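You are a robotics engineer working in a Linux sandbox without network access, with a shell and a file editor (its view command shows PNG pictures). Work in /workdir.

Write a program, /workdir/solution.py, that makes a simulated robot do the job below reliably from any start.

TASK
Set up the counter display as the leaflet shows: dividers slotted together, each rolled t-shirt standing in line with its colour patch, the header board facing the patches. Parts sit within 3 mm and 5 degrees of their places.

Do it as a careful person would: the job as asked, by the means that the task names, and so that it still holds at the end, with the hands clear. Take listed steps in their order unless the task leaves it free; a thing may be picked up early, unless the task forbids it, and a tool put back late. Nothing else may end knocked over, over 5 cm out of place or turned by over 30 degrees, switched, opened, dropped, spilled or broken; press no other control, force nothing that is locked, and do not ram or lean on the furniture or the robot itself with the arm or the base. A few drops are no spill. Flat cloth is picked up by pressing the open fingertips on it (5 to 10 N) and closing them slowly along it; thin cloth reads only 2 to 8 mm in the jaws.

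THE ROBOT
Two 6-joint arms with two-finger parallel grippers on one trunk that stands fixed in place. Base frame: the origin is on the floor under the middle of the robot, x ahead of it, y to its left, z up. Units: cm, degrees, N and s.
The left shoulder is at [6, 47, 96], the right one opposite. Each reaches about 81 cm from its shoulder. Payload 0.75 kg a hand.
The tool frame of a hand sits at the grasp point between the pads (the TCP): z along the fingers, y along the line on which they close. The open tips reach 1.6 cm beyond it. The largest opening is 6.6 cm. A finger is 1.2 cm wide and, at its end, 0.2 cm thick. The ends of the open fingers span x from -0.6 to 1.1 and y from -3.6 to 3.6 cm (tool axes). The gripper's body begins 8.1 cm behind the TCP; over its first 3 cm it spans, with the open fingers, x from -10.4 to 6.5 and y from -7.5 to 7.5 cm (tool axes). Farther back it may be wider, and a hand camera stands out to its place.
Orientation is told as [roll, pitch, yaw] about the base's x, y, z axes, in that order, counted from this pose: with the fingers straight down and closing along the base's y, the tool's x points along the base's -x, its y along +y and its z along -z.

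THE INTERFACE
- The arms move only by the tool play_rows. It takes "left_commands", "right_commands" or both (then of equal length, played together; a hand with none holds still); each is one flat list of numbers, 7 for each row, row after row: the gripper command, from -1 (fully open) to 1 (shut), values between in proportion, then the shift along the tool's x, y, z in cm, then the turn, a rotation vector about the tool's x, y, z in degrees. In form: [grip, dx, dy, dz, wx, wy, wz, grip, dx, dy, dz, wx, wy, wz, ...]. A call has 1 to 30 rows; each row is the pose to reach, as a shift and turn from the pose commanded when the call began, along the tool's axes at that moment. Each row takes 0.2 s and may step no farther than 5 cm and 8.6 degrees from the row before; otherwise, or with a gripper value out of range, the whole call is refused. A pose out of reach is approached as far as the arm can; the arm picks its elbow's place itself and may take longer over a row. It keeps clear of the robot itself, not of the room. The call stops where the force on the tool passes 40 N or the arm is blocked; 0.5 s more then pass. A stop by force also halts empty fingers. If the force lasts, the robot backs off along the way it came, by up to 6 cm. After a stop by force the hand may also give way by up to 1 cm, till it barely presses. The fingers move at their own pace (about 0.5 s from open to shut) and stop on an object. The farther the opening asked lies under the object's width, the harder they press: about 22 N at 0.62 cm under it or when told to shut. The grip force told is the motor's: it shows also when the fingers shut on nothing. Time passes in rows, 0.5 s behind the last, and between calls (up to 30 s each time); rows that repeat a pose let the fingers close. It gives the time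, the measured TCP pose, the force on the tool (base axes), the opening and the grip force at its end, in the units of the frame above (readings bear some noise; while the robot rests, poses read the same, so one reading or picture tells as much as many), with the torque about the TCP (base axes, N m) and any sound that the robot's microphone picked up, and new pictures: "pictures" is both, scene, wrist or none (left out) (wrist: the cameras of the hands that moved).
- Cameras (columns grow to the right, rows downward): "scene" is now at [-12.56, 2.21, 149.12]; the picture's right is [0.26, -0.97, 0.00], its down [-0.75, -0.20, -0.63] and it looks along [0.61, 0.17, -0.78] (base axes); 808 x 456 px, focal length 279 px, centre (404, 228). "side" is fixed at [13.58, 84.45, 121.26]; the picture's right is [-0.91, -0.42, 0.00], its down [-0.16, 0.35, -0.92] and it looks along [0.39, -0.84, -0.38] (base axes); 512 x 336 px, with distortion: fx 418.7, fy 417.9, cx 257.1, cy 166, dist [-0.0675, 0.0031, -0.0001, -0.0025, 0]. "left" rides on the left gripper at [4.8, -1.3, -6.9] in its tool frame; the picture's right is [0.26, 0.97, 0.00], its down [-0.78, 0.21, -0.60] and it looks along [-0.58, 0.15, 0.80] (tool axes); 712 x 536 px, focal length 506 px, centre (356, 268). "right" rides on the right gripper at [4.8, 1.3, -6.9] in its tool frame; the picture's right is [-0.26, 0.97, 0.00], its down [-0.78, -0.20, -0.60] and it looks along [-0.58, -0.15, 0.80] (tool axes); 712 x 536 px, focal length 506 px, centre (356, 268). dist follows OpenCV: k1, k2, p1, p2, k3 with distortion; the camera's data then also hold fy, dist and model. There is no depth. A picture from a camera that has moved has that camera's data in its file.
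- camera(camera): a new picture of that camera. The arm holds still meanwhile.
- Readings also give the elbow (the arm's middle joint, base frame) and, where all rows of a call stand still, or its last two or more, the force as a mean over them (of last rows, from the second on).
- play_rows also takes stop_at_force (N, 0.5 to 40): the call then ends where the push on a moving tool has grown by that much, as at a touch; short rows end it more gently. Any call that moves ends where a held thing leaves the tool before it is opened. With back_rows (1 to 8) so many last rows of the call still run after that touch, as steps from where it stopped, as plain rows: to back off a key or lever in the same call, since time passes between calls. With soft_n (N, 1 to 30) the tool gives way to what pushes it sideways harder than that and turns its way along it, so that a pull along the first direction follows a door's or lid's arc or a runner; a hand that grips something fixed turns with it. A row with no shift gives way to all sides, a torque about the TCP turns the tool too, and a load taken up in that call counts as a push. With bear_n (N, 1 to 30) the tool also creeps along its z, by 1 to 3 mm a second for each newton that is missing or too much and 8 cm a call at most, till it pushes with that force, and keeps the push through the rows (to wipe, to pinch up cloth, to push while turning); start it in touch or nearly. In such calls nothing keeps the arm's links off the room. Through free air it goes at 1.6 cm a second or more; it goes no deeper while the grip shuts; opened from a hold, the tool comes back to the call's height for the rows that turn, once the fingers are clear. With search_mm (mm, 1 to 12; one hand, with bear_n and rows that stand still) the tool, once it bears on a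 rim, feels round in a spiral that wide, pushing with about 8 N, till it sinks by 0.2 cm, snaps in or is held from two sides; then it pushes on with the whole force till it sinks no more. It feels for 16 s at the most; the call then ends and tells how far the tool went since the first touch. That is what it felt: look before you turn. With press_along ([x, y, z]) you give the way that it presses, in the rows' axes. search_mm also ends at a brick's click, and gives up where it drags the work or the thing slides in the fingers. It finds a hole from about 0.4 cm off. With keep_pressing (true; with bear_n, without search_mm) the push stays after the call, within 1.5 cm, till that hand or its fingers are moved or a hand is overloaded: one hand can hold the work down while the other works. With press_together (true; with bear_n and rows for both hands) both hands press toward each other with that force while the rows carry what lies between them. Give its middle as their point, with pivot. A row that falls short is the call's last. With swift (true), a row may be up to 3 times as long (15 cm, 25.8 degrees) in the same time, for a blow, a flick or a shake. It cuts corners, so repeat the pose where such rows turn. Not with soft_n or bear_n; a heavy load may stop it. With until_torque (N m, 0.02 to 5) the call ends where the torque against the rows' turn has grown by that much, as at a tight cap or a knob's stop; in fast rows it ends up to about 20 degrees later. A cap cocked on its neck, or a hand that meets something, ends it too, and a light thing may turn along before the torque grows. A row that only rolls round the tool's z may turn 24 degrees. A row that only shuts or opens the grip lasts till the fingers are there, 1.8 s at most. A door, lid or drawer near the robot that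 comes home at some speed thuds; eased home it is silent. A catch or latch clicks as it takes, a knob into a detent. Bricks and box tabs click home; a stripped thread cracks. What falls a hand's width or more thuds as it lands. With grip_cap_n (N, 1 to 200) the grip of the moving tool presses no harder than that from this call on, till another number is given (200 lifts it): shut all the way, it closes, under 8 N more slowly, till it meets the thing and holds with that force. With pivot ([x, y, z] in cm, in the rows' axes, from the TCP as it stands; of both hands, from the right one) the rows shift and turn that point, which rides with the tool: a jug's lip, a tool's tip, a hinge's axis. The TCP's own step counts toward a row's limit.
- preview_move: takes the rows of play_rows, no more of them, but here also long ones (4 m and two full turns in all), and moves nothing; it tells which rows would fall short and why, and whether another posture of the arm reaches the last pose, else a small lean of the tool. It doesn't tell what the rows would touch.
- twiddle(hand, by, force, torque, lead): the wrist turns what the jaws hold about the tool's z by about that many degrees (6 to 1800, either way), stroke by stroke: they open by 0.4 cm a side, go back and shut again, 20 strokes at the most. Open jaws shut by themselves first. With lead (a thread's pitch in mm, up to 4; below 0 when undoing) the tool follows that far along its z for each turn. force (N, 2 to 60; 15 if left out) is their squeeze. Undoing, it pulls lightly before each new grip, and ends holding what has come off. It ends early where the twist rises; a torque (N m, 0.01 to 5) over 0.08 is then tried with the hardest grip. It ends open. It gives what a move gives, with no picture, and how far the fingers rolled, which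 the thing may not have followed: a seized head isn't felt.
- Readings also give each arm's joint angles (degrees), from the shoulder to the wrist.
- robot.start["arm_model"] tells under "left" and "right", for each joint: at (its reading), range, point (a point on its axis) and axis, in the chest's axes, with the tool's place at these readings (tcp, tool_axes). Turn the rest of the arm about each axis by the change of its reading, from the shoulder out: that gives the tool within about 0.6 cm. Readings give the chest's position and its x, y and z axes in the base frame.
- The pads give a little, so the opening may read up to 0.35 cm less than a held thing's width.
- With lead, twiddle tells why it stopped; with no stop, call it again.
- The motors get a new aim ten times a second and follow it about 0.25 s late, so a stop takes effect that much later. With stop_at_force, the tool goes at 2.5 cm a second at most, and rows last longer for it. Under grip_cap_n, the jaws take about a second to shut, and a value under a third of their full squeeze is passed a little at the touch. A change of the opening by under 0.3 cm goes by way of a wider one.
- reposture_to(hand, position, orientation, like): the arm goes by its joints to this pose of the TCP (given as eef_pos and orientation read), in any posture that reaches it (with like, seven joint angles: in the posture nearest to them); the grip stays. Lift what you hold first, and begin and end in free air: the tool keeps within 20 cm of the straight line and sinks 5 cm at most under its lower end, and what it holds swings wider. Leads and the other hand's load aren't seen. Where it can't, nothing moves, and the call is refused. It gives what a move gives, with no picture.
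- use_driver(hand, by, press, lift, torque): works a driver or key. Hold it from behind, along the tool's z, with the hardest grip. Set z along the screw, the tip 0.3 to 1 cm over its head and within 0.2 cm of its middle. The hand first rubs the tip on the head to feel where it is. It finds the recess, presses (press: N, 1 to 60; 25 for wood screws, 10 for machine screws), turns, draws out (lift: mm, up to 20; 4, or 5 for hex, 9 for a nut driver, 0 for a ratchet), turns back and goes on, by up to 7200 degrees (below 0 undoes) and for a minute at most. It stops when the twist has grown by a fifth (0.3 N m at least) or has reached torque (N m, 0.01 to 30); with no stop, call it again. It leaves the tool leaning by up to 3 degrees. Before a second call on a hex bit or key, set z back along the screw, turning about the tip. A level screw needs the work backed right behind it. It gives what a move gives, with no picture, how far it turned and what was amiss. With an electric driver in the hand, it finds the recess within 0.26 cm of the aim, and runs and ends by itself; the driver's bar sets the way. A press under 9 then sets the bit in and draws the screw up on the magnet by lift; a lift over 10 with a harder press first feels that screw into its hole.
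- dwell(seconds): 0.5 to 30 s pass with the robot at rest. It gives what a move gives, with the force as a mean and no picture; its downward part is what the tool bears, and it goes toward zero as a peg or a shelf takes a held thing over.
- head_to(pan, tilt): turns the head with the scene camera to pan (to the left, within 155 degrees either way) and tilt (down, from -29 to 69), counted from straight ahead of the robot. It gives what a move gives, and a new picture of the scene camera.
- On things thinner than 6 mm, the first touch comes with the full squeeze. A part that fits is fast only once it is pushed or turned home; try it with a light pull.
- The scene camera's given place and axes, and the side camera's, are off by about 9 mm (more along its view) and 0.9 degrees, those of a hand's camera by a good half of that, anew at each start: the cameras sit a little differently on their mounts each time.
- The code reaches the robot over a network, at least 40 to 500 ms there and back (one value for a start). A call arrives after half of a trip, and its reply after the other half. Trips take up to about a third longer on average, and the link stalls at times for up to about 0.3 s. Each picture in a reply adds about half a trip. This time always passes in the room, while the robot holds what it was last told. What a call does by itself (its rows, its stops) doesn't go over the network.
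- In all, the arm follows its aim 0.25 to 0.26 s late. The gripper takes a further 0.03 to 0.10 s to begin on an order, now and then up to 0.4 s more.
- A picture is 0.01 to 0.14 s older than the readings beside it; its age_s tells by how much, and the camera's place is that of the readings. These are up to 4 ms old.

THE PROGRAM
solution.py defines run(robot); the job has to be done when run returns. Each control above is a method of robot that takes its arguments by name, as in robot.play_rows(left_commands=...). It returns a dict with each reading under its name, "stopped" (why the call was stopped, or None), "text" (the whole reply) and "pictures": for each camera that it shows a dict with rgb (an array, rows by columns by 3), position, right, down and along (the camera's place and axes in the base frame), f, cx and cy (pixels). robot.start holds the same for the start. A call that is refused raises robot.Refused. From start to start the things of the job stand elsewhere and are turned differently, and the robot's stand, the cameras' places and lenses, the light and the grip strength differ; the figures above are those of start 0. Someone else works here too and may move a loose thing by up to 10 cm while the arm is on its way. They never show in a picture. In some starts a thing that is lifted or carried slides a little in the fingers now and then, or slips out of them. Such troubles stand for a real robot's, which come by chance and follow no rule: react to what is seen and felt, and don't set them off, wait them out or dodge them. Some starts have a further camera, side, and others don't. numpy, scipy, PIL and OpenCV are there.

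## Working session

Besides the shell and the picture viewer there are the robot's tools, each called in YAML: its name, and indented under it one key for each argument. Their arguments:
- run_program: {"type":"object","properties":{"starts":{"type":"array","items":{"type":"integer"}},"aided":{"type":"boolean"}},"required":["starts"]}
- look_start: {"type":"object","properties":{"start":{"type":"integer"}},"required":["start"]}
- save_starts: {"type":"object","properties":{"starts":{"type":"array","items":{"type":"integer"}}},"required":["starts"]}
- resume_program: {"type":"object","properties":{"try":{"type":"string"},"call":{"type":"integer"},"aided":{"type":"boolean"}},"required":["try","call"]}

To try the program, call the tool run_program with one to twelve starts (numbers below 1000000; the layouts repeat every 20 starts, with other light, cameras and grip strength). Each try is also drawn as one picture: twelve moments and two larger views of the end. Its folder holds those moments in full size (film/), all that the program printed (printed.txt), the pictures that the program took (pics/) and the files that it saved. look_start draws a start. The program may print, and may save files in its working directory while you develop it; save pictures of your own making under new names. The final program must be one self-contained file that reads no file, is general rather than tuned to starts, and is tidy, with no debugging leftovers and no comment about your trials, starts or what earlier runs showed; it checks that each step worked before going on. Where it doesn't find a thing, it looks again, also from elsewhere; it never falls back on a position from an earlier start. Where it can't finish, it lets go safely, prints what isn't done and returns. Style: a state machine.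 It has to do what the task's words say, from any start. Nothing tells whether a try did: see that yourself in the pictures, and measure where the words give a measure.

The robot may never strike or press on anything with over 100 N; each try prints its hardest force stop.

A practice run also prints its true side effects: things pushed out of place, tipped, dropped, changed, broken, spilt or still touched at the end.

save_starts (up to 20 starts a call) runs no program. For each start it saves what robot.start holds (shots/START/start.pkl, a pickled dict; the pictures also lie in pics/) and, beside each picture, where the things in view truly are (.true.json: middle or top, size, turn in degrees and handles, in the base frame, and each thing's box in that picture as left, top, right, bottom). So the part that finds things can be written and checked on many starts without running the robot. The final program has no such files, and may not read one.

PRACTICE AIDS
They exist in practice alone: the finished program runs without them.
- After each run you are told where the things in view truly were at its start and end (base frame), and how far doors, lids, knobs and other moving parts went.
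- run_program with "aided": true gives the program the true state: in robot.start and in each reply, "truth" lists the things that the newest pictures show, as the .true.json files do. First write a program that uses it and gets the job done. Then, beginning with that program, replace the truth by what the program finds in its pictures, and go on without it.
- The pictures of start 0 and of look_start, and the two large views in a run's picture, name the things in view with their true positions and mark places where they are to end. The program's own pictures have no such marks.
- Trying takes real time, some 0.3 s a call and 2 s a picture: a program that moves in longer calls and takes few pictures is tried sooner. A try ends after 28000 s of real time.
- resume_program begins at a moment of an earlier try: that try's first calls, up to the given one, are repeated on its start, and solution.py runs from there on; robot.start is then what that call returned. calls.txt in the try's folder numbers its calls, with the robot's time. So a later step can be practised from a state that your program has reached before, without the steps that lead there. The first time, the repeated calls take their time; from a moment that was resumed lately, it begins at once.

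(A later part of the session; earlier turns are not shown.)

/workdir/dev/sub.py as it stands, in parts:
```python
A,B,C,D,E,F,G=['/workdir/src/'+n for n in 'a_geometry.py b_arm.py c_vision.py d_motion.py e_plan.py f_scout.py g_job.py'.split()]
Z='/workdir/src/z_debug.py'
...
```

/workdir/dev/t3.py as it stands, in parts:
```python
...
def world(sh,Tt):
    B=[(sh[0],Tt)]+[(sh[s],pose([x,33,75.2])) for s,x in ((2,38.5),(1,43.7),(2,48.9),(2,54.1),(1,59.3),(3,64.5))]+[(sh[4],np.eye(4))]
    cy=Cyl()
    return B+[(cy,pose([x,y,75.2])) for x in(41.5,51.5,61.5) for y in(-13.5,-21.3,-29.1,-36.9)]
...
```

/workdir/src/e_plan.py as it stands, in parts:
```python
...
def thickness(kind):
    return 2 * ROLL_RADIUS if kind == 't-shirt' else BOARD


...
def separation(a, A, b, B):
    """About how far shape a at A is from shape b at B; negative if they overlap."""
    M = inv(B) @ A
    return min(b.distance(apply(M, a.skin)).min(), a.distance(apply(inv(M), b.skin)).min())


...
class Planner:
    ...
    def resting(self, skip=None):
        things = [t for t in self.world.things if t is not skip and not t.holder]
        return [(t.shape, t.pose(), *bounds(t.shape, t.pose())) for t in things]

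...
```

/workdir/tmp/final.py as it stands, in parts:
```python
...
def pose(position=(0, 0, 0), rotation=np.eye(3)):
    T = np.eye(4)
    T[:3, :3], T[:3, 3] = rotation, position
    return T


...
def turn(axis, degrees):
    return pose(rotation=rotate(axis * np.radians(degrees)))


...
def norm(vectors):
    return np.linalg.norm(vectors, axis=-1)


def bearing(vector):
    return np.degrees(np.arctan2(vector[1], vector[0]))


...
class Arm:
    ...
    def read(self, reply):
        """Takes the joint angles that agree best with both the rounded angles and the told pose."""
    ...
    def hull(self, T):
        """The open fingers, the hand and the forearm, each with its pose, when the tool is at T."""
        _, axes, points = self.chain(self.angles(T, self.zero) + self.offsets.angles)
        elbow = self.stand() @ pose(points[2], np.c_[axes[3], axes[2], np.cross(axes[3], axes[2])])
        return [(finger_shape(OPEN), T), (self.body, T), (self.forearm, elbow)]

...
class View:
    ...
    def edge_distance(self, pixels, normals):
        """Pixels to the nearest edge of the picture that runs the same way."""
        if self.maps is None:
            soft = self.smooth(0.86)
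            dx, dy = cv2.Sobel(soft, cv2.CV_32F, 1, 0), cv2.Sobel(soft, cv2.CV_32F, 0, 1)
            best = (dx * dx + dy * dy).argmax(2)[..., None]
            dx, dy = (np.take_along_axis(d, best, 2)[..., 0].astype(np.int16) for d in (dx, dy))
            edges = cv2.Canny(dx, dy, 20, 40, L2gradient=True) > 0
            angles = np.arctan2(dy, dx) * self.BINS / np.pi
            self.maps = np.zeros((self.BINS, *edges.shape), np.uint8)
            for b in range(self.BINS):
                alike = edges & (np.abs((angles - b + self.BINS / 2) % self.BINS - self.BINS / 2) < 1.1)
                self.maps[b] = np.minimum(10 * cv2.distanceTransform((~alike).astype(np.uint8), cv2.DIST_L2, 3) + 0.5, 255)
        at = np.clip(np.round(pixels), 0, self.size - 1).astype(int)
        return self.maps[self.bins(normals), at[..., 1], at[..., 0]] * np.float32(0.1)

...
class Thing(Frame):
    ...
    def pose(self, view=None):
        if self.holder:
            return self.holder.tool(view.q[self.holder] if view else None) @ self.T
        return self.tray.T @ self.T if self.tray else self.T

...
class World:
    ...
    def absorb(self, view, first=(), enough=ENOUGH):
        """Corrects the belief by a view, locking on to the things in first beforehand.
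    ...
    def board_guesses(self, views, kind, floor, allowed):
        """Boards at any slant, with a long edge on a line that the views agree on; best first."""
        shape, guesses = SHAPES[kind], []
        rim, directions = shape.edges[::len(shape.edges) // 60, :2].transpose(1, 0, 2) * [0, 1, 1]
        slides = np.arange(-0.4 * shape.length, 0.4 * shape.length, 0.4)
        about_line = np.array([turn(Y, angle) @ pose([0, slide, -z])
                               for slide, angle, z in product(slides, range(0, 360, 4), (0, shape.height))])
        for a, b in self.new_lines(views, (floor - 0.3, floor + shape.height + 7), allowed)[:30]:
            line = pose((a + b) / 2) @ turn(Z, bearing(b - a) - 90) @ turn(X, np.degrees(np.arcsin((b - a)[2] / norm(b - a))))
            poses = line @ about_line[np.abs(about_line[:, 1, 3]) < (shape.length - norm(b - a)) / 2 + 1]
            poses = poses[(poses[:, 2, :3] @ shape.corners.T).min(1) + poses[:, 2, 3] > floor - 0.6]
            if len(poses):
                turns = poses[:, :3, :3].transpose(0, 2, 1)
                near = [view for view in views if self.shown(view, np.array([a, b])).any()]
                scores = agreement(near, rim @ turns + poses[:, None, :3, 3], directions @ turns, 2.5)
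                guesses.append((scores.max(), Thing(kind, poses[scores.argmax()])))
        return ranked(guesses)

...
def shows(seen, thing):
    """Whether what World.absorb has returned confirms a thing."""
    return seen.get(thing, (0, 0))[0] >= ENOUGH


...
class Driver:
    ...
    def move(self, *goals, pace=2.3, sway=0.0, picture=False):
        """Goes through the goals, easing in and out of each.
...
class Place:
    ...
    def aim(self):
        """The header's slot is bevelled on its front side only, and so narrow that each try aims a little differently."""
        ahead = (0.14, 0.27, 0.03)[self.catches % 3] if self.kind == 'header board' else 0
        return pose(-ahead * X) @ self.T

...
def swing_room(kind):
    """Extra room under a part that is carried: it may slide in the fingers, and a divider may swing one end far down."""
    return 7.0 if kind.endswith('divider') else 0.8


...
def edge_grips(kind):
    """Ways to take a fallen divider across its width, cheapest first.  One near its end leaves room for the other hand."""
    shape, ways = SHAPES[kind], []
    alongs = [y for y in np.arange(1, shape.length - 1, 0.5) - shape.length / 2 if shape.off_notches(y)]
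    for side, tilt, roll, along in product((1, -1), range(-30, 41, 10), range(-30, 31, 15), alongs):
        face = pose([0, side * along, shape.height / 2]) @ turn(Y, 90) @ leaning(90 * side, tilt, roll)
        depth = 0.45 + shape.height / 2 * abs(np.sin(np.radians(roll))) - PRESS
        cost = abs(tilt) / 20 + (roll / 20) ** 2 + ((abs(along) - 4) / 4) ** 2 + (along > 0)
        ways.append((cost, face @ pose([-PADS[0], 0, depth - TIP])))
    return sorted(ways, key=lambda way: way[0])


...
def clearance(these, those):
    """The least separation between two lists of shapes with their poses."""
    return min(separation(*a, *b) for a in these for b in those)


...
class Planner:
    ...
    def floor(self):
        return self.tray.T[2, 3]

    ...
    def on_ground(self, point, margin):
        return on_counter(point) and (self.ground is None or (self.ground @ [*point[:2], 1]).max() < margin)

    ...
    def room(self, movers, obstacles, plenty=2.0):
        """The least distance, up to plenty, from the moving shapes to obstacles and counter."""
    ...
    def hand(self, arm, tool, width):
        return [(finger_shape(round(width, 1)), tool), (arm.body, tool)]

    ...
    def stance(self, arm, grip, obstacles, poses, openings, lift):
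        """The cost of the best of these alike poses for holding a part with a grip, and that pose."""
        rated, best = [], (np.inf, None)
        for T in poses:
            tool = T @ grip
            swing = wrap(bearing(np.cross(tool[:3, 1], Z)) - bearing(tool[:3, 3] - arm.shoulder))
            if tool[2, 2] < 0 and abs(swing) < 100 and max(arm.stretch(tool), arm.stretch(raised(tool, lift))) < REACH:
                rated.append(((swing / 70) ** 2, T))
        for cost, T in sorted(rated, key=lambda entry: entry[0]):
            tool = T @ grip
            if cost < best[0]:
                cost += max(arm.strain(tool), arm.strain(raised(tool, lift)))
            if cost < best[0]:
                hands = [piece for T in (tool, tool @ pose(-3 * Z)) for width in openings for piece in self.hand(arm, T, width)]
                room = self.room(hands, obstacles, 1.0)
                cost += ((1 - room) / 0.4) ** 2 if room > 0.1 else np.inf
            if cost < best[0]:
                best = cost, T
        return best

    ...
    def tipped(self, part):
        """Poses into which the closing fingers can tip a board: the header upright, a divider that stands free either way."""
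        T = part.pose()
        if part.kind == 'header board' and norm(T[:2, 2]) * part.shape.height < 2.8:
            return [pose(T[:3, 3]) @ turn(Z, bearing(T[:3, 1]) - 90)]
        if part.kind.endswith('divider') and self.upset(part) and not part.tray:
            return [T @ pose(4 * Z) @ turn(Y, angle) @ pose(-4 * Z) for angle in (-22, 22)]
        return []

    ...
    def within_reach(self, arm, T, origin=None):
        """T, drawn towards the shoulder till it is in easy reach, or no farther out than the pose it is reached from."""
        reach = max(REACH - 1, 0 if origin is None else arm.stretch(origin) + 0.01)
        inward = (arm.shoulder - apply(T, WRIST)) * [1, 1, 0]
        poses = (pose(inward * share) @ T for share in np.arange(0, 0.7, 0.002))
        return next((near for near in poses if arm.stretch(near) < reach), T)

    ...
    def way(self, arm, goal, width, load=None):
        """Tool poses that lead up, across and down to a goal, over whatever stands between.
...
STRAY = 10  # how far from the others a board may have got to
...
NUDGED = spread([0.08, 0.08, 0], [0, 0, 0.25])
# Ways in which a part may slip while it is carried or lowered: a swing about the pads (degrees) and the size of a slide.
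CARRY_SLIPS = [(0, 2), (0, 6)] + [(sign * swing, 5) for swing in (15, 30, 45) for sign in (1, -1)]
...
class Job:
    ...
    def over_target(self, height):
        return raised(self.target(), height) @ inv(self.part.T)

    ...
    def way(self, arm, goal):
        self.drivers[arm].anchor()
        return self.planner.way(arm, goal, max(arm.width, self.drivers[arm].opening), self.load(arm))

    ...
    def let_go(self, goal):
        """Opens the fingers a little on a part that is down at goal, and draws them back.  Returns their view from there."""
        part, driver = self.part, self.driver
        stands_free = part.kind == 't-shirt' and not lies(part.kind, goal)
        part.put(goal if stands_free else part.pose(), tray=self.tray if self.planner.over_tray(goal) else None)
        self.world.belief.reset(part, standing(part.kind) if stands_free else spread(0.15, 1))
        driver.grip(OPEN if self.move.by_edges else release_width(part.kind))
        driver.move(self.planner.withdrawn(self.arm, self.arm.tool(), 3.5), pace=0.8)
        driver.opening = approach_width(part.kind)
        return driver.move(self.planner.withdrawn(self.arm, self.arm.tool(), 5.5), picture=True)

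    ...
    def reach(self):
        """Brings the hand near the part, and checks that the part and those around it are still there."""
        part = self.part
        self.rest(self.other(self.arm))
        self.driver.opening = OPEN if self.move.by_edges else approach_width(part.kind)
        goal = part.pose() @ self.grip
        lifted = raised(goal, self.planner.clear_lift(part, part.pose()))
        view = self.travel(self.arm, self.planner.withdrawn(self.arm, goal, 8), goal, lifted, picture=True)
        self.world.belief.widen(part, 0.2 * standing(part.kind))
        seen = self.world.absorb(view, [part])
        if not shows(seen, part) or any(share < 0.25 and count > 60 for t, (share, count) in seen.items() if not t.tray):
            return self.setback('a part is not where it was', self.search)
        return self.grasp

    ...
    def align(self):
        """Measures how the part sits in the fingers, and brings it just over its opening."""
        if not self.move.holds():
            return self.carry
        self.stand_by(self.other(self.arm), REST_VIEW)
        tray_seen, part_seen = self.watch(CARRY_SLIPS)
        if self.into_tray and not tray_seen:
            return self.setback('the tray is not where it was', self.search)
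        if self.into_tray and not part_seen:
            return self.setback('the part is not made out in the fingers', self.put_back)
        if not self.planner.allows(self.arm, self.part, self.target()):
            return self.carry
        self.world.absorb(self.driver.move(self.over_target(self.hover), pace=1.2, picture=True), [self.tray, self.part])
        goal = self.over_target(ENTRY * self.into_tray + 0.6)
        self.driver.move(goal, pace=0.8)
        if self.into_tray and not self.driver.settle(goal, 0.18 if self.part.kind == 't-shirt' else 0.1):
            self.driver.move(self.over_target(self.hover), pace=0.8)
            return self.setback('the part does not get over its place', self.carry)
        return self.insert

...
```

```bash
cd /workdir && cat src/d_motion.py src/f_scout.py; cat tmp/drop3.py; cat tmp/res.py; cat build.sh final.sh
```

```text
# ---------------------------------------------------------------- moving the arms

ROWS, ROW_LENGTH = 30, 3.8
FULL_SQUEEZE, LIGHT_SQUEEZE = 200, 10  # N; the light one keeps a board from buckling when it is held by its edges
SAG = np.radians([[0, 0, 0, 0], [-0.0098, 0, -0.0207, 0.0203], [0, -0.0133, -0.0038, -0.0459],
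                  [0, 0, -0.0682, -0.0256], [0, 0, -0.0457, -0.0273], [0, 0, 0, 0]])
FRICTION = np.radians([0.294, 0, 0.385, 0.109, 0.082, 0.33])
FRICTION_PER_LEVER = np.radians([0, 0.015, 0, 0, 0, 0])


class Stopped(Exception):
    """The robot ended a move early."""


def between(A, B, share):
    """A tool pose on the way from A to B; the wrist goes straight and so stays in reach."""
    start, end = A @ pose(WRIST), B @ pose(WRIST)
    d = share * gap(end, start)
    return pose(start[:3, 3] + d[:3], rotate(d[3:]) @ start[:3, :3]) @ pose(-WRIST)


def way_length(A, B):
    """In cm, with a turn counted by how far it swings the hand."""
    d = gap(B, A)
    return max(norm(d[:3]), 33 * norm(d[3:]))


def along(poses, spacing):
    """Closely spaced poses on the way through these, from the first one on."""
    dense = poses[:1]
    for A, B in zip(poses, poses[1:]):
        count = int(way_length(A, B) / spacing) + 1
        dense += [between(A, B, (i + 1) / count) for i in range(count)]
    return dense


class Driver:
    """Moves one arm to true poses, leading its soft joints by their sag and friction."""

    def __init__(self, robot, arm, arms):
        self.robot, self.arm, self.arms = robot, arm, arms
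        self.command, self.anchored, self.opening = arm.chain(arm.q)[0], False, OPEN
        self.heading, self.bias = np.zeros(6), np.zeros((2, 6))

    def follow(self, command, reply):
        """Takes in the robot's reply to a command, and raises Stopped if that was cut short."""
        for arm in self.arms:
            arm.read(reply)
        self.command = command
        if reply['stopped'] or 'out of reach' in reply['text']:
            self.command, self.anchored = self.arm.chain(self.arm.q)[0], False
            raise Stopped(reply['stopped'] or 'the arm has fallen short')

    def lead(self, q, heading):
        """The pose to command so that the joints stop at q when moving in the given directions."""
        tool, axes, points = self.arm.chain(q)
        hand = apply(tool, -12 * Z)
        levers = np.array([np.cross(Z, axes) @ p for p in (points[2], points[4], hand)]).T
        levers -= (np.cross(Z, axes) * points).sum(1)[:, None]
        levers = np.c_[-levers, np.cross(Z, axes) @ tool[:3, 0]]
        friction = FRICTION + FRICTION_PER_LEVER * np.abs(levers[:, 2])
        bias = (self.bias * [1 + heading, 1 - heading]).mean(0)
        return self.arm.chain(q + (SAG * levers).sum(1) + friction * heading + bias)[0]

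    def anchor(self):
        """Rows count from the last command, which is known only roughly at first and after a stop.

        This makes it exact by commanding an absolute pose where the tool is.  It needs free air."""
        if self.anchored:
            return
        arm = self.arm
        T = self.lead(arm.q, np.zeros(6))
        orientation = Rotation.from_matrix(T[:3, :3] @ FINGERS_DOWN).as_euler('xyz', degrees=True)
        with suppress(self.robot.Refused):
            self.follow(T, self.robot.reposture_to(
                hand=arm.name, position=T[:3, 3].tolist(), orientation=orientation.tolist(),
                like=np.insert(np.degrees(arm.q), 2, 0).tolist()))
            self.anchored = True

    def play(self, commands, picture=False):
        poses = along([self.command] + commands, ROW_LENGTH)[1:]
        while len(poses) > ROWS:
            self.send(poses[:ROWS])
            poses = poses[ROWS:]
        return self.send(poses, picture)

    def send(self, commands, picture=False, **options):
        rows = []
        for T in commands:
            d = gap(inv(self.command) @ T, np.eye(4))
            rows += [1 - 2 * self.opening / OPEN, *d[:3], *np.degrees(d[3:])]
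        options[self.arm.name + '_commands'] = [float(v) for v in rows]
        reply = self.robot.play_rows(pictures='wrist' if picture else 'none', **options)
        self.follow(commands[-1], reply)
        return View(reply['pictures'][self.arm.name], self.arm, self.arms) if picture else None

    def look(self):
        return self.play([self.command], picture=True)

    def grip(self, opening, squeeze=FULL_SQUEEZE):
        self.opening = float(np.clip(opening, 0, OPEN))
        self.send([self.command] * 3, grip_cap_n=squeeze)

    def move(self, *goals, pace=2.3, sway=0.0, picture=False):
        """Goes through the goals, easing in and out of each.

        pace is in cm a row; sway is how far the fingers swing from side to side on the way."""
        arm, commands = self.arm, []
        at, q, self.heading = arm.tool(), arm.q, np.zeros(6)
        for goal in goals:
            stages = int(way_length(at, goal) / pace / 23) + 1
            for end in [between(at, goal, (i + 1) / stages) for i in range(stages)]:
                leg, count = [], int(way_length(at, end) / pace) + 3
                for t in np.arange(1, count + 1) / count:
                    T = between(at, end, t if sway else t * t * (3 - 2 * t))
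                    phase = 2 * np.pi * t * round(count / 6)
                    swing = rotate(sway / norm(WRIST) * np.array([np.sin(phase), 0.4 * np.sin(2 * phase), 0]))
                    ahead = arm.angles(T @ pose(WRIST, swing) @ pose(-WRIST), q)
                    self.heading, q = np.clip(self.heading + (ahead - q) / np.radians(0.04), -1, 1), ahead
                    leg.append(self.lead(q, self.heading))
                if len(commands) + len(leg) > 26:
                    self.play(commands)
                    commands = []
                commands, at = commands + leg, end
        return self.play(commands + commands[-1:] * 3 + [self.lead(q, np.zeros(6))], picture)

    def settle(self, goal, tolerance):
        """After a move through free air: learns from what is left of the way, and takes it out.

        Returns whether the tool has come near enough to go on."""
        arm = self.arm
        for attempt in range(5):
            if attempt:
                self.move(goal)
            left = arm.angles(goal, arm.q) - arm.q
            self.bias += 0.45 * left * np.clip([self.heading, -self.heading], 0, 1)
            self.bias = np.clip(self.bias, -0.015, 0.015)
            miss = gap(goal, arm.tool())
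            trace('  settle', _dg(miss), np.degrees(left), self.heading)
            off = max(norm(miss[:2]), abs(miss[2]) / 2, 12 * norm(miss[3:]))
            if off < tolerance * (1 + attempt // 3 / 2):
                break
        return off < tolerance + 0.2


# ---------------------------------------------------------------- finding things

STRAY = 10  # how far from the others a board may have got to


def standing(kind):
    """How well the pose of a part is known when it has just been found standing."""
    return spread([0.3, 0.3, 0.05], [0.3, 0.3, 0] if kind == 't-shirt' else [0.5, 0.5, 1])


def fallen(kind):
    """How far a part that has fallen may be from a guess at its pose."""
    if kind != 't-shirt':
        return spread(0.5, [3, 5, 2.5])
    about_middle = adjoint(pose(ROLL_HEIGHT / 2 * Z))
    return about_middle @ spread(0.6, [9, 9, 0]) @ about_middle.T


def hue(tint):
    return np.degrees(np.arctan2(tint[..., 1], tint[..., 0]))


class Scout:
    """Finds the tray and the parts in pictures, and matches the rolls to the tray's patches."""

    def __init__(self, world, planner, places):
        self.world, self.planner, self.tray, self.places = world, planner, planner.tray, places
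        self.white, self.patch_hues = {}, None

    def missing(self):
        """How many parts of each kind and column have not been found."""
        wanted, found = (Counter((item.kind, item.column) for item in items) for items in (self.places, self.world.things))
        return wanted - found

    def tint(self, views, points, skip=None):
        """The median colour of these points in the views, against each camera's white."""
        tints = np.vstack([view.tints(points[self.world.shown(view, points, skip)]) - self.white.get(view.arm, 0)
                           for view in views])
        return np.median(tints, axis=0) if len(tints) else np.zeros(2)

    def learn_colours(self, views):
        """Reads the label on the tray's front: the white between the patches, then the patches."""
        def label(ys, half_width):
            grid = product(ys, np.linspace(-half_width, half_width, 3), (-0.4, 0, 0.4))
            return apply(self.tray.T, [(-TRAY_X - 0.05, y + dy, np.mean(PATCH_Z) + dz) for y, dy, dz in grid])
        self.white = {}
        for arm in self.world.arms:
            self.white[arm] = self.tint([v for v in views if v.arm is arm], label(PITCH * np.arange(-1, 2), 0.3))
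        self.patch_hues = np.array([hue(self.tint(views, label([y], 1.3))) for y in COLUMNS])

    def column_of(self, views, roll):
        """The column whose patch has the colour of this roll's top, or its ends if it lies; None if there is none."""
        ends = (1, ROLL_HEIGHT - 1) if lies(roll.kind, roll.pose()) else [ROLL_HEIGHT]
        points = np.vstack([roll.shape.ring[::4] * radius + z * Z for radius in (0.7, 1.4) for z in ends])
        tint = self.tint(views, apply(roll.pose(), points), roll)
        misses = np.abs(wrap(self.patch_hues - hue(tint)))
        return int(misses.argmin()) if norm(tint) > 0.08 and misses.min() < 35 else None

    def shows_print(self, views, header):
        """Whether the side of the header that the views show is the printed one."""
        points = [(0, y, header.shape.height - depth) for y, depth in product(range(-9, 10), range(1, 6))]
        trace('print', self.tint(views, apply(header.pose(), points), header))
        return norm(self.tint(views, apply(header.pose(), points), header)) > 0.1

    def coloured_poses(self, views, column):
        """Poses, at any slant, that put both ends of a roll where the views show a column's colour."""
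        heights = self.planner.floor() + np.arange(ROLL_RADIUS, 13, 1.1)
        spots = np.array(list(product(np.arange(*COUNTER_X, 1.1), np.arange(*COUNTER_Y, 1.1), heights)))
        votes, poses = np.zeros(len(spots)), []
        for view in views:
            shown = self.world.shown(view, spots)
            tints = view.tints(spots[shown]) - self.white[view.arm]
            likeness = np.exp(-(wrap(hue(tints) - self.patch_hues[column]) / 25) ** 2)
            votes[shown] += np.minimum(norm(tints), 0.5) * likeness - 0.15
        for end in spots[np.argsort(-votes)[:40]]:
            other = spots[np.where(np.abs(norm(spots - end) - 6) < 0.6, votes, -np.inf).argmax()]
            axis = (other - end) * (1 if other[2] > end[2] else -1)
            slant = np.degrees(np.arctan2(norm(axis[:2]), axis[2]))
            poses.append(pose((end + other) / 2) @ slanted(bearing(axis), slant))
        return poses

    def standing_guesses(self, views, kind):
        floor = self.planner.floor()
        if kind != 't-shirt':
            return self.world.straight_guesses(views, kind, floor, [0], partial(self.planner.on_ground, margin=STRAY))
        spots = product(np.arange(*COUNTER_X, 4), np.arange(*COUNTER_Y, 4))
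        return self.world.round_guesses(views, [pose([x, y, floor]) for x, y in spots])

    def fallen_guesses(self, views, kind):
        """Boards at any slant; rolls that lie, lean, or stand in or on the tray."""
        if kind != 't-shirt':
            return self.world.board_guesses(views, kind, self.planner.floor(), partial(self.planner.on_ground, margin=4))
        poses = [T for k, column in self.missing() if k == kind for T in self.coloured_poses(views, column)]
        poses += [raised(self.tray.T @ place.T, z) for place in self.places if place.kind == kind for z in (0, ENTRY)]
        return self.world.round_guesses(views, poses)

    def vacant(self, views, part, upset, overlap):
        """Whether nothing else is known to be where a part would be.  An upset board may touch anything."""
        if upset and part.kind != 't-shirt':
            return self.world.novelty(views, part) > 0.4
        return self.planner.overlap(part) < overlap

    def candidates(self, views, kind, upset):
        """The likeliest parts of a kind that are where nothing else is known to be, with their scores."""
        world, tried = self.world, []
        count = sum(n for (k, _), n in self.missing().items() if k == kind)
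        for part in (self.fallen_guesses if upset else self.standing_guesses)(views, kind):
            if len(tried) > 6 + 2 * count:
                return
            if all(norm(part.T[:2, 3] - spot) > 0.7 for spot in tried) and self.vacant(views, part, upset, 0.3):
                tried.append(part.T[:2, 3])
                if upset:
                    world.settle(views, part, fallen(kind))
                yield world.settle(views, part, standing(kind)), part

    def detect(self, views, upsets):
        """Adds the missing parts that these views show, standing or also upset; each one found tells what it hides."""
        world, known = self.world, 0
        while len(world.things) > known:
            known = len(world.things)
            searches = product(sorted({kind for kind, _ in self.missing()}), sorted({False, upsets}))
            for part in ranked([c for kind, upset in searches for c in self.candidates(views, kind, upset)]):
                if part.kind == 't-shirt':
                    part.column = self.column_of(views, part)
                elif part.kind == 'header board' and not self.shows_print(views, part):
                    part.T = part.T @ turn(Z, 180)
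                if (part.kind, part.column) in self.missing() and self.vacant(views, part, upsets, 0.1):
                    share, count = world.support(views, part)
                    trace('found', part.kind, part.T[:3, 3], bearing(part.T[:3, 0]), part.T[:3, 2], share, count, part.column)
                    if share > 0.72 and count > 60 and self.planner.on_ground(part.T[:3, 3], STRAY + 10 * (part.kind == 't-shirt')):
                        part.put(part.T, tray=self.tray if self.planner.over_tray(part.T) else None)
                        world.add(part, 0.2 * fallen(part.kind) if self.planner.upset(part) else standing(part.kind))

    def locate_tray(self, views, floors, doubt):
        """Puts the tray, with what it holds, where these views show it.  Returns whether they do."""
        world, things = self.world, self.world.things
        world.things = [t for t in things if t is not self.tray and not t.tray]
        walls = -TRAY_X, TRAY_X
        trays = [tray for floor in floors
                 for tray in world.straight_guesses(views, 'tray', floor, walls, on_counter)[:6 // len(floors)]]
        trays = ranked([(world.settle(views, tray, doubt), tray) for tray in trays])
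        trays = [tray for tray in trays if world.support(views, tray)[0] > 0.65]
        world.things = things
        if trays:
            self.tray.T = trays[0].T
        return bool(trays)
_rng = np.random.default_rng()
_DROPS = []
def DROP(job):
    if job.place.setbacks or getattr(job.move, 'tested', 0) or job.move.by_edges or len(_DROPS) >= 2: return None
    job.move.tested = 1
    if _rng.random() > 0.6: return None
    _DROPS.append(1)
    return int(_rng.integers(1, 20))
STOP_AFTER = lambda job, name: job.steps[0][0].kind == 't-shirt' or name == 'search' and job.place.setbacks > 2 or name == 'release' and len(_DROPS) >= 2 and not any(p.setbacks for p in job.empty(job.steps[0])) and not job.scout.missing() and not any(job.planner.upset(t) for t in job.world.things)
RESUME = [('014_start55', 34), ('018_start77', 34), ('018_start80', 118), ('014_start63', 151)]
STOP_AFTER = lambda job, name: name == 'release' or name == 'search' and job.place.setbacks > 2
#!/bin/bash
# build.sh [extra python line]
cd /workdir
{ cat src/[a-y]_*.py; echo; echo "STATES = [n for n in 'find_tray survey choose reach grasp carry align insert seat release finish search recover inspect put_back offer take_over report'.split() if hasattr(Job, n)]"; cat src/z_debug.py; echo "$1"; } > ${OUT:-solution.py}
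python -m py_compile ${OUT:-solution.py}
#!/bin/bash
cd /workdir
cat src/[a-y]_*.py | grep -v '^ *trace(' > ${OUT:-solution.py}
python -m py_compile ${OUT:-solution.py}
```

```bash
cd /workdir && cp -r src bak/v9b && python - <<'EOF'
import re
def sub(f, a, b):
    p='src/'+f; s=open(p).read(); assert s.count(a)==1,(f,a,s.count(a)); open(p,'w').write(s.replace(a,b))
sub('c_vision.py', """                self.maps[b] = np.minimum(10 * cv2.distanceTransform((~alike).astype(np.uint8), cv2.DIST_L2, 3) + 0.5, 255)
""", """                distance = cv2.distanceTransform((~alike).astype(np.uint8), cv2.DIST_L2, 3)
                self.maps[b] = np.minimum(10 * distance + 0.5, 255)
""")
sub('c_vision.py', """            line = pose((a + b) / 2) @ turn(Z, bearing(b - a) - 90) @ turn(X, np.degrees(np.arcsin((b - a)[2] / norm(b - a))))
""", """            rise = np.degrees(np.arcsin((b - a)[2] / norm(b - a)))
            line = pose((a + b) / 2) @ turn(Z, bearing(b - a) - 90) @ turn(X, rise)
""")
sub('e_plan.py', '''"""The header's slot is bevelled on its front side only, and so narrow that each try aims a little differently."""''',
 '''"""The header's slot is bevelled on its front side only, and so narrow that each try aims a bit elsewhere."""''')
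sub('e_plan.py', '''"""Extra room under a part that is carried: it may slide in the fingers, and a divider may swing one end far down."""''',
 '''"""Extra room under a carried part: it may slide in the fingers, and a divider may swing one end far down."""''')
sub('e_plan.py', '''"""Ways to take a fallen divider across its width, cheapest first.  One near its end leaves room for the other hand."""''',
 '''"""Ways to take a fallen divider across its width, cheapest first; near an end, they leave room for a hand."""''')
sub('e_plan.py', """                hands = [piece for T in (tool, tool @ pose(-3 * Z)) for width in openings for piece in self.hand(arm, T, width)]
""", """                hands = [piece for back, width in product((0, 3), openings)
                         for piece in self.hand(arm, tool @ pose(-back * Z), width)]
""")
sub('e_plan.py', """        for cost, T in sorted(rated, key=lambda entry: entry[0]):
            hulls = giver.hull(T @ held), taker.hull(T @ move.grip)
            if cost < np.inf and clearance(*hulls) > 2.8 and self.room([*hulls[0], *hulls[1], (part.shape, T)], obstacles) >= 2:
""", """        for cost, T in sorted((entry for entry in rated if entry[0] < np.inf), key=lambda entry: entry[0]):
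            giving, taking = giver.hull(T @ held), taker.hull(T @ move.grip)
            if clearance(giving, taking) > 2.8 and self.room([*giving, *taking, (part.shape, T)], obstacles) >= 2:
""")
sub('e_plan.py', '''"""Poses into which the closing fingers can tip a board: the header upright, a divider that stands free either way."""''',
 '''"""Poses into which the closing fingers can tip a board: the header upright, a free divider either way."""''')
sub('e_plan.py', '''"""T, drawn towards the shoulder till it is in easy reach, or no farther out than the pose it is reached from."""''',
 '''"""T, drawn towards the shoulder till it is in easy reach, or no farther out than its origin."""''')
sub('f_scout.py', """        wanted, found = (Counter((item.kind, item.column) for item in items) for items in (self.places, self.world.things))
        return wanted - found
""", """        wanted = Counter((place.kind, place.column) for place in self.places)
        return wanted - Counter((thing.kind, thing.column) for thing in self.world.things)
""")
sub('f_scout.py', """        if kind != 't-shirt':
            return self.world.board_guesses(views, kind, self.planner.floor(), partial(self.planner.on_ground, margin=4))
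""", """        if kind != 't-shirt':
            near = partial(self.planner.on_ground, margin=4)
            return self.world.board_guesses(views, kind, self.planner.floor(), near)
""")
sub('f_scout.py', """                    if share > 0.72 and count > 60 and self.planner.on_ground(part.T[:3, 3], STRAY + 10 * (part.kind == 't-shirt')):
""", """                    stray = 2 * STRAY if part.kind == 't-shirt' else STRAY
                    if share > 0.72 and count > 60 and self.planner.on_ground(part.T[:3, 3], stray):
""")
sub('f_scout.py', "STRAY = 10  # how far from the others a board may have got to", "STRAY = 10  # how far from the others a board may have got to; a roll may get twice as far")
sub('g_job.py', "# Ways in which a part may slip while it is carried or lowered: a swing about the pads (degrees) and the size of a slide.",
 "# How a part may slip while it is carried or lowered: a swing about the pads (degrees) and the size of a slide.")
sub('g_job.py', '''"""Opens the fingers a little on a part that is down at goal, and draws them back.  Returns their view from there."""''',
 '''"""Opens the fingers a little on a part that is down at goal, draws them back, and returns their view."""''')
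sub('g_job.py', """        if not shows(seen, part) or any(share < 0.25 and count > 60 for t, (share, count) in seen.items() if not t.tray):
""", """        gone = [thing for thing, (share, count) in seen.items() if share < 0.25 and count > 60 and not thing.tray]
        if gone or not shows(seen, part):
""")
sub('g_job.py', """        self.world.absorb(self.driver.move(self.over_target(self.hover), pace=1.2, picture=True), [self.tray, self.part])
""", """        view = self.driver.move(self.over_target(self.hover), pace=1.2, picture=True)
        self.world.absorb(view, [self.tray, self.part])
""")
EOF
OUT=tmp/final.py ./final.sh && awk 'length>120 {print FILENAME":"FNR": "$0}' tmp/final.py; python - <<'EOF'
import numpy as np
from scipy.spatial import KDTree
print(KDTree(np.zeros((0,2))).query(np.ones((3,2)))[0]>4)
print(KDTree(np.ones((3,2))).query(np.ones((8,0,2)))[0].shape)
print(KDTree(np.ones((3,2))).query(np.ones((0,2)))[0].shape)
EOF
time python dev/kin.py 018_start80 018_start81 2>&1 | tail -8
```

```text
tmp/final.py:1256:         return -min(separation(part.shape, T, shape, at) for shape, at, _, _ in self.resting(part)) / thickness(part.kind)
[ True  True  True]
(8, 0)
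(0,)
runs/018_start80 left 0 moves 20 t 1242 cpu 165 
 min [ -15.  -26.   32.  -35.   32. -120.] at [390.  49. 393. 313. 260. 101.] 
 max [ 64.7  63.3 125.8  64.4 105.   96.   13.2   0. ] at [413. 391. 101. 407. 390. 313. 390. 153.]
runs/018_start81 left 0 moves 20 t 1242 cpu 195 
 min [ -15.  -25.   33.  -38.   29. -117.] at [388.  49. 392. 312. 220. 101.] 
 max [ 66.7  63.1 126.   64.2 105.  105.5  13.1   0. ] at [123. 389. 101. 405. 388. 312. 388. 378.]
real	6m1.068s
user	6m1.035s
sys	0m0.112s
```

```bash
cd /workdir && python - <<'EOF'
def sub(f, a, b):
    p='src/'+f; s=open(p).read(); assert s.count(a)==1,(f,a,s.count(a)); open(p,'w').write(s.replace(a,b))
sub('e_plan.py', """        return -min(separation(part.shape, T, shape, at) for shape, at, _, _ in self.resting(part)) / thickness(part.kind)
""", """        nearest = min(separation(part.shape, T, shape, at) for shape, at, _, _ in self.resting(part))
        return -nearest / thickness(part.kind)
""")
EOF
cat src/z_debug.py; ls runs | tail -14
```

```text
# ---- development only
import pickle as _pk, time as _tm, os as _os, traceback as _tb
_LOG = []
_OUT = []
_DIR = '.'
STOP_AFTER = None
def _fmt(a):
    if isinstance(a, (float, np.floating)): return '%.2f' % a
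    if isinstance(a, (np.ndarray, list, tuple)): return '[' + ' '.join(_fmt(x) for x in a) + ']'
    return str(a)
def trace(*a):
    _OUT.append('%3d ' % len(_LOG) + ' '.join(_fmt(x) for x in a))
def _dg(d): return np.r_[d[:3], np.degrees(d[3:])]
def _name(t): return t.kind[:2] + ('' if t.column is None else str(t.column)) + ('*' if t.holder else '')
def draw(world, view, things=None, s=1, hands=False):
    im = cv2.resize(view.rgb[:, :, ::-1].copy(), None, fx=s, fy=s, interpolation=cv2.INTER_CUBIC)
    def dot(p, c): cv2.circle(im, tuple(np.round(((p + .5) * s - .5) * 16).astype(int)), 14, c, -1, cv2.LINE_AA, 4)
    for t in things or world.things:
        u, n, _ = view.slopes(*world.outline(view, t)); d = view.edge_distance(u, n)
        for p, k in zip(u, d): dot(p, (0, 255, 0) if k < 1.5 else (0, 0, 255))
    if hands:
        for a in world.arms:
            for sh in [finger_shape(view.widths[a])] + [a.body] * (a is not view.arm):
                l = apply(inv(view.camera()) @ a.tool(view.q[a]), sh.skin)
                for p in view.pixels(l[l[:, 2] > 1]):
                    if np.abs(p).max() < 2000: dot(p, (255, 255, 0))
    return cv2.rotate(im, cv2.ROTATE_180) if view.arm else im
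_stand_by = Job.stand_by
def _sb(self, arm, view):
    n = len(_LOG); _stand_by(self, arm, view)
    if len(_LOG) > n or way_length(arm.tool(), self.viewpoint(arm, *view)) > 3: trace('STAND BY', arm.name, view[-1], 'moved' if len(_LOG) > n else 'BLOCKED')
Job.stand_by = _sb
_absorb = World.absorb
_vinit = View.__init__
def _vi(self, *a): _vinit(self, *a); self.call = len(_LOG)
View.__init__ = _vi
def _abs(self, view, first=(), **k):
    t0 = _tm.process_time(); c0 = view.camera(); p0 = [t.T for t in first]
    seen = _absorb(self, view, first, **k)
    trace(' look', view.call, view.arm.name[0], 'cam %.2f' % norm(gap(view.camera(), c0)[:3]), ' '.join('%s:%.2f/%d' % (_name(t), *seen[t]) for t in seen if (t in first and len(first) < 4) or seen[t][0] < .62 or t.kind == 'tray'),
          *[_dg(gap(t.T, p)) for t, p in zip(first, p0) if (t.kind != 'tray' and len(first) < 4) or norm(gap(t.T, p)) > 0.05], '%.1fs' % (_tm.process_time() - t0))
    _os.makedirs(_DIR + '/ov', exist_ok=True)
    cv2.imwrite(_DIR + '/ov/%03d.jpg' % view.call, draw(self, view, hands=True), [1, 88])
    return seen
World.absorb = _abs
class _Rec:
    def __init__(s, r): s.r = r; s.start = r.start; s.Refused = r.Refused
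    def __getattr__(s, n):
        def f(**k):
            if n == 'play_rows' and _ARMED: rep = _drop(s.r, k)
            else: rep = getattr(s.r, n)(**k)
            _LOG.append((n, k, {**rep, 'pictures': {c: {a: b for a, b in p.items() if a != 'rgb'} for c, p in (rep.get('pictures') or {}).items()}}))
            if rep.get('stopped'): trace('STOPPED', rep['stopped'])
            return rep
        return f
_ARMED = []
DROP = None
def _drop(r, k):
    key = [n for n in k if n.endswith('_commands')][0]; rows = np.reshape(k[key], (-1, 7)); row = min(_ARMED.pop(), len(rows) - 4)
    rows = rows[:row + 3].copy(); rows[row:, 0] = 1 - 2 * (thickness(JOB.part.kind) + 0.35) / OPEN
    trace('DROP at row', row, rows[row, 1:4]); r.play_rows(**{key: rows.ravel().tolist()})
    rep = dict(r.play_rows(**{key: [1, 0, 0, 0, 0, 0, 0] * 3})); rep['stopped'] = 'dropped on purpose'
    return rep
SAVE_AT = ('choose', 'align', 'search')
RESUME = None
def _save(job, state, path):
    class P(_pk.Pickler):
        def persistent_id(s, o):
            if isinstance(o, _Rec): return ('robot',)
            if isinstance(o, View): return ('none',)
            if isinstance(o, type) and globals().get(o.__name__) is o and o is not Rotation: return ('class', o.__name__)
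            for k, v in SHAPES.items():
                if o is v: return ('shape', k)
    with open(path, 'wb') as f: P(f).dump((job, state))
def _load(path, rec):
    class U(_pk.Unpickler):
        def persistent_load(s, p): return rec if p[0] == 'robot' else None if p[0] == 'none' else globals()[p[1]] if p[0] == 'class' else SHAPES[p[1]]
    return U(open(path, 'rb')).load()
def _wrap(name):
    f = getattr(Job, name)
    def g(self, *a, **k):
        if name in SAVE_AT and _DIR == '.':
            _os.makedirs('st', exist_ok=True); _save(self, name, 'st/%03d.pkl' % len(_LOG))
        if name == 'carry' and DROP:
            row = DROP(self)
            if row is not None: _ARMED.append(row)
        nx = f(self, *a, **k)
        if name == 'choose' and getattr(nx, '__name__', '') == 'reach':
            m = self.move; tl = [T @ m.grip for T in (m.source, m.target)]
            trace('== plan', m.arm.name, _name(m.part), m.source[:3, 3], '->', m.target[:3, 3], 'cost', m.cost, 'tilt %.0f' % np.degrees(np.arccos(-m.grip[2, 2])), 'grip', m.grip[:3, 3], 'yaw', [bearing(np.cross(T[:3, 1], Z)) for T in tl], 'str', [m.arm.stretch(T) for T in tl], 'q', *[' '.join('%.0f' % a for a in np.degrees(m.arm.angles(T, m.arm.zero))[1:5]) + ';' for T in tl])
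        elif name not in ('reach', 'align', 'release', 'insert', 'seat', 'grasp'):
            trace(name, '->', getattr(nx, '__name__', None), 't=%.0f' % _LOG[-1][2].get('time_s', 0), *(['w', self.move.arm.width] if self.move else []))
        if STOP_AFTER and STOP_AFTER(self, name): return None
        return nx
    g.__name__ = name
    setattr(Job, name, g)
for _n in STATES: _wrap(_n)
def run(robot):
    global JOB
    rec = _Rec(robot)
    if RESUME:
        def _t(f): return abs(_pk.load(open(f.split('/st/')[0] + '/log.pkl', 'rb'))[1][int(f[-7:-4]) - 1][2]['time_s'] - robot.start['time_s'])
        res = min(['/workdir/runs/%s/st/%03d.pkl' % r for r in RESUME], key=_t); print(res)
        job, state = _load(res, rec); JOB = job; _LOG.extend([('old', {}, {'pictures': {}})] * int(res[-7:-4]))
        for p in job.places: vars(p).pop('aim', None); vars(p).setdefault('catches', 0)
        if hasattr(job, 'ground'): job.planner.ground = job.ground
        for a in job.arms: a.forearm = forearm_shape()
        for k, v in vars(Job(rec) if set(robot.start.get('pictures', ())) >= {'left', 'right'} and 'arm_model' in robot.start else job).items(): vars(job).setdefault(k, v)
    else: job = JOB = Job(rec); state = None
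    if state: job.find_tray = getattr(job, state)
    try: job.run()
    except Exception: trace(_tb.format_exc()); print(_tb.format_exc()[-600:])
    for t in job.world.things: trace('end', _name(t), t.pose()[:3, 3], bearing(t.pose()[:3, 0]))
    if _DIR == '.': _pk.dump((robot.start, _LOG), open('log.pkl', 'wb'))
    open(_DIR + '/trace.txt', 'w').write('\n'.join(_OUT) + '\n')
    print('calls', len(_LOG), 'done', sum(any(job.fits(t, p) for t in job.world.things) for p in job.places), 'cpu %.0f' % _tm.process_time())
019_start55
020_start80
021_start45
021_start46
021_start47
021_start48
021_start49
021_start50
021_start51
021_start52
021_start53
021_start54
021_start55
021_start56
```

```bash
cd /workdir && ls runs/021_start50/st runs/021_start48/st runs/021_start53/st runs/021_start51/st | tr '\n' ' '; grep -n "DROP\|search\|SETBACK" runs/021_start53/trace.txt | head -20; ./build.sh "RESUME = [('021_start50', 87), ('021_start48', 61)]
STOP_AFTER = lambda job, name: name == 'release' or name == 'search' and job.place.setbacks > 2"
```

```text
runs/021_start48/st: 026.pkl 033.pkl 061.pkl 118.pkl  runs/021_start50/st: 026.pkl 033.pkl 053.pkl 059.pkl 087.pkl 112.pkl  runs/021_start51/st: 026.pkl 032.pkl 051.pkl 057.pkl 085.pkl 110.pkl  runs/021_start53/st: 026.pkl 034.pkl 062.pkl 068.pkl 084.pkl 091.pkl 119.pkl 145.pkl 78: 31 DROP at row 2 [-1.88 0.34 -4.15]
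80: 32 SETBACK long divider at (2.4, 0.0) in the tray dropped on purpose
81: 34 recover -> search t=197 w 2.59
121: 62 search -> choose t=346 w 6.59
149: 90 DROP at row 12 [-14.43 -1.77 -5.00]
151: 91 SETBACK long divider at (-2.9, 0.0) in the tray dropped on purpose
152: 91 recover -> search t=501 w 0.00
192:119 search -> choose t=654 w 6.59
193:119 SETBACK long divider at (-2.9, 0.0) in the tray no part is found that can be brought there
194:119 choose -> search t=654 w 6.59
234:145 search -> choose t=827 w 6.59
235:145 SETBACK long divider at (-2.9, 0.0) in the tray no part is found that can be brought there
236:145 choose -> search t=827 w 6.59
276:171 search -> choose t=1000 w 6.59
```

resume_program:
  try: "021_start50"
  call: 87

```text
start 50: the program ran to its end; ended at 621 s after 41 calls; force stops 0; side effects: none; picture: runs/022_start50/film.png
truly, at the start (base frame, cm): long divider middle [43.7, 33.0, 78.0], turned -90.0 degrees; long divider middle [59.3, 33.0, 78.0], turned -90.0 degrees; short divider middle [38.5, 33.0, 78.0], turned -90.0 degrees; short divider middle [48.9, 33.0, 78.0], turned -90.0 degrees; short divider middle [54.1, 33.0, 78.0], turned -90.0 degrees; header board middle [64.5, 33.0, 83.4], turned -90.0 degrees; rolled pink t-shirt middle [61.5, -29.1, 79.7], turned -115.0 degrees; rolled pink t-shirt middle [61.5, -13.5, 79.7], turned -90.0 degrees; rolled pink t-shirt middle [61.5, -21.3, 79.7], turned -65.0 degrees; rolled yellow t-shirt middle [61.5, -36.9, 79.7], turned -40.0 degrees; rolled yellow t-shirt middle [41.5, -13.5, 79.7], turned -140.0 degrees; rolled yellow t-shirt middle [51.5, -29.1, 79.7], turned -115.0 degrees; rolled green t-shirt middle [41.5, -36.9, 79.7], turned -90.0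 degrees; rolled green t-shirt middle [41.5, -29.1, 79.7], turned -65.0 degrees; rolled green t-shirt middle [51.5, -36.9, 79.7], turned -40.0 degrees; rolled blue t-shirt middle [41.5, -21.3, 79.7], turned -140.0 degrees
truly, at the end (base frame, cm): long divider middle [54.0, 4.0, 78.6], turned -90.0 degrees; long divider middle [58.1, 30.2, 79.4], turned -90.0 degrees; short divider middle [38.5, 33.0, 78.0], turned -90.0 degrees; short divider middle [48.9, 33.0, 78.0], turned -90.0 degrees; short divider middle [54.1, 33.0, 78.0], turned -90.0 degrees; header board middle [64.5, 33.0, 83.4], turned -90.0 degrees; rolled pink t-shirt middle [61.5, -29.1, 79.7], turned -115.0 degrees; rolled pink t-shirt middle [61.5, -13.5, 79.7], turned -90.0 degrees; rolled pink t-shirt middle [61.5, -21.3, 79.7], turned -65.0 degrees; rolled yellow t-shirt middle [61.5, -36.9, 79.7], turned -40.0 degrees; rolled yellow t-shirt middle [41.5, -13.5, 79.7], turned -140.0 degrees; rolled yellow t-shirt middle [51.5, -29.1, 79.7], turned -115.0 degrees; rolled green t-shirt middle [41.5, -36.9, 79.7], turned -90.0 degrees; rolled green t-shirt middle [41.5, -29.1, 79.7], turned -65.0 degrees; rolled green t-shirt middle [51.5, -36.9, 79.7], turned -40.0 degrees; rolled blue t-shirt middle [41.5, -21.3, 79.7], turned -140.0 degrees
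/workdir/runs/021_start50/st/087.pkl
long divider at (-2.9, 0.0) in the tray: the arm has fallen short
calls 128 done 1 cpu 23
```

```bash
cd /workdir && cut -c1-260 runs/022_start50/trace.txt | head -90
```

```text
 88  look 88 l cam 0.01 tr:0.92/831 0.4s
 89  look 89 l cam 0.01 tr:0.88/487 0.4s
 90  look 90 l cam 0.01 tr:0.98/612 0.3s
 91  look 91 l cam 0.00 tr:0.89/794 0.5s
 92  look 92 l cam 0.00 tr:0.80/176 0.4s
 93  look 93 l cam 0.00 tr:0.89/85 0.4s
 94  look 94 l cam 0.00 tr:0.90/830 t-0:0.58/38 0.4s
 95  look 95 l cam 0.00 tr:0.92/748 0.5s
 97  look 97 l cam 0.00 tr:1.00/26 0.3s
 98  look 98 l cam 0.01 tr:0.94/215 0.3s
100  look 100 r cam 0.00 tr:0.94/273 0.6s
101 SETBACK long divider at (-2.9, 0.0) in the tray the arm has fallen short
101 recover -> search t=483 w 6.60
104  look 104 l cam 0.00 tr:0.92/831 0.4s
105  look 105 l cam 0.01 tr:0.89/505 0.5s
106 STAND BY right 58 moved
107  look 107 l cam 0.01 tr:0.98/618 sh:0.60/45 0.4s
108  look 108 l cam 0.01 tr:0.89/787 0.8s
109  look 109 l cam 0.00 tr:0.85/176 0.6s
110  look 110 l cam 0.01 tr:0.89/84 0.3s
111  look 111 l cam 0.00 tr:0.91/832 t-0:0.44/39 1.3s
112  look 112 l cam 0.00 tr:0.91/748 0.5s
114  look 114 l cam 0.00 tr:1.00/26 0.3s
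115  look 115 l cam 0.01 tr:0.92/210 0.3s
117  look 117 r cam 0.01 tr:0.97/852 [0.05 -0.00 0.00 -0.00 -0.00 0.05] 0.6s
118  look 118 r cam 0.01 tr:0.90/867 0.5s
119  look 119 r cam 0.00 tr:0.97/729 0.5s
120  look 120 r cam 0.01 tr:0.93/834 0.6s
121  look 121 r cam 0.00 tr:0.97/235 0.5s
122  look 122 r cam 0.01 tr:0.96/181 0.6s
123  look 123 r cam 0.00 tr:0.93/911 1.1s
124  look 124 r cam 0.00 tr:0.96/822 0.4s
126  look 126 r cam 0.00 tr:0.67/27 0.4s
127  look 127 r cam 0.00 tr:0.94/299 0.5s
128 check long divider [54.61 4.12 75.52] 0.92 1630
128 check short divider [54.73 33.16 74.91] 0.86 1804
128 check short divider [49.52 33.15 74.91] 0.88 1732
128 check header board [65.12 33.17 74.91] 0.86 1735
128 check short divider [39.09 33.15 74.91] 0.89 1194
128 check t-shirt [52.13 -29.01 74.93] 0.97 758
128 check t-shirt [42.11 -29.01 74.94] 0.97 622
128 check t-shirt [52.10 -13.38 74.95] 0.93 1120
128 check t-shirt [52.13 -21.19 74.95] 0.93 884
128 check t-shirt [42.10 -21.18 74.96] 0.95 653
128 check t-shirt [62.12 -13.37 74.94] 0.94 1079
128 check t-shirt [62.14 -21.19 74.92] 0.91 945
128 check t-shirt [42.10 -13.38 74.96] 0.98 856
128 check t-shirt [52.14 -36.83 74.92] 0.94 720
128 check t-shirt [62.14 -29.01 74.93] 0.87 769
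128 check t-shirt [42.13 -36.84 74.91] 0.96 508
128 check t-shirt [62.17 -36.83 74.91] 0.91 635
128 check long divider [58.75 30.34 76.28] 0.91 2354
128 search -> choose t=621 w 6.60
128 end tr [52.08 4.14 74.94] -0.04
128 end lo [54.61 4.12 75.52] 0.00
128 end sh [54.73 33.16 74.91] -0.00
128 end sh [49.52 33.15 74.91] 0.01
128 end he [65.12 33.17 74.91] -0.06
128 end sh [39.09 33.15 74.91] 0.03
128 end t-1 [52.13 -29.01 74.93] -0.00
128 end t-2 [42.11 -29.01 74.94] 0.00
128 end t-3 [52.10 -13.38 74.95] -0.00
128 end t-3 [52.13 -21.19 74.95] -0.00
128 end t-3 [42.10 -21.18 74.96] 0.00
128 end t-0 [62.12 -13.37 74.94] 0.00
128 end t-0 [62.14 -21.19 74.92] -0.00
128 end t-1 [42.10 -13.38 74.96] 0.00
128 end t-2 [52.14 -36.83 74.92] -0.00
128 end t-0 [62.14 -29.01 74.93] -0.00
128 end t-2 [42.13 -36.84 74.91] -0.00
128 end t-1 [62.17 -36.83 74.91] -0.00
128 end lo [58.75 30.34 76.28] 0.14
```

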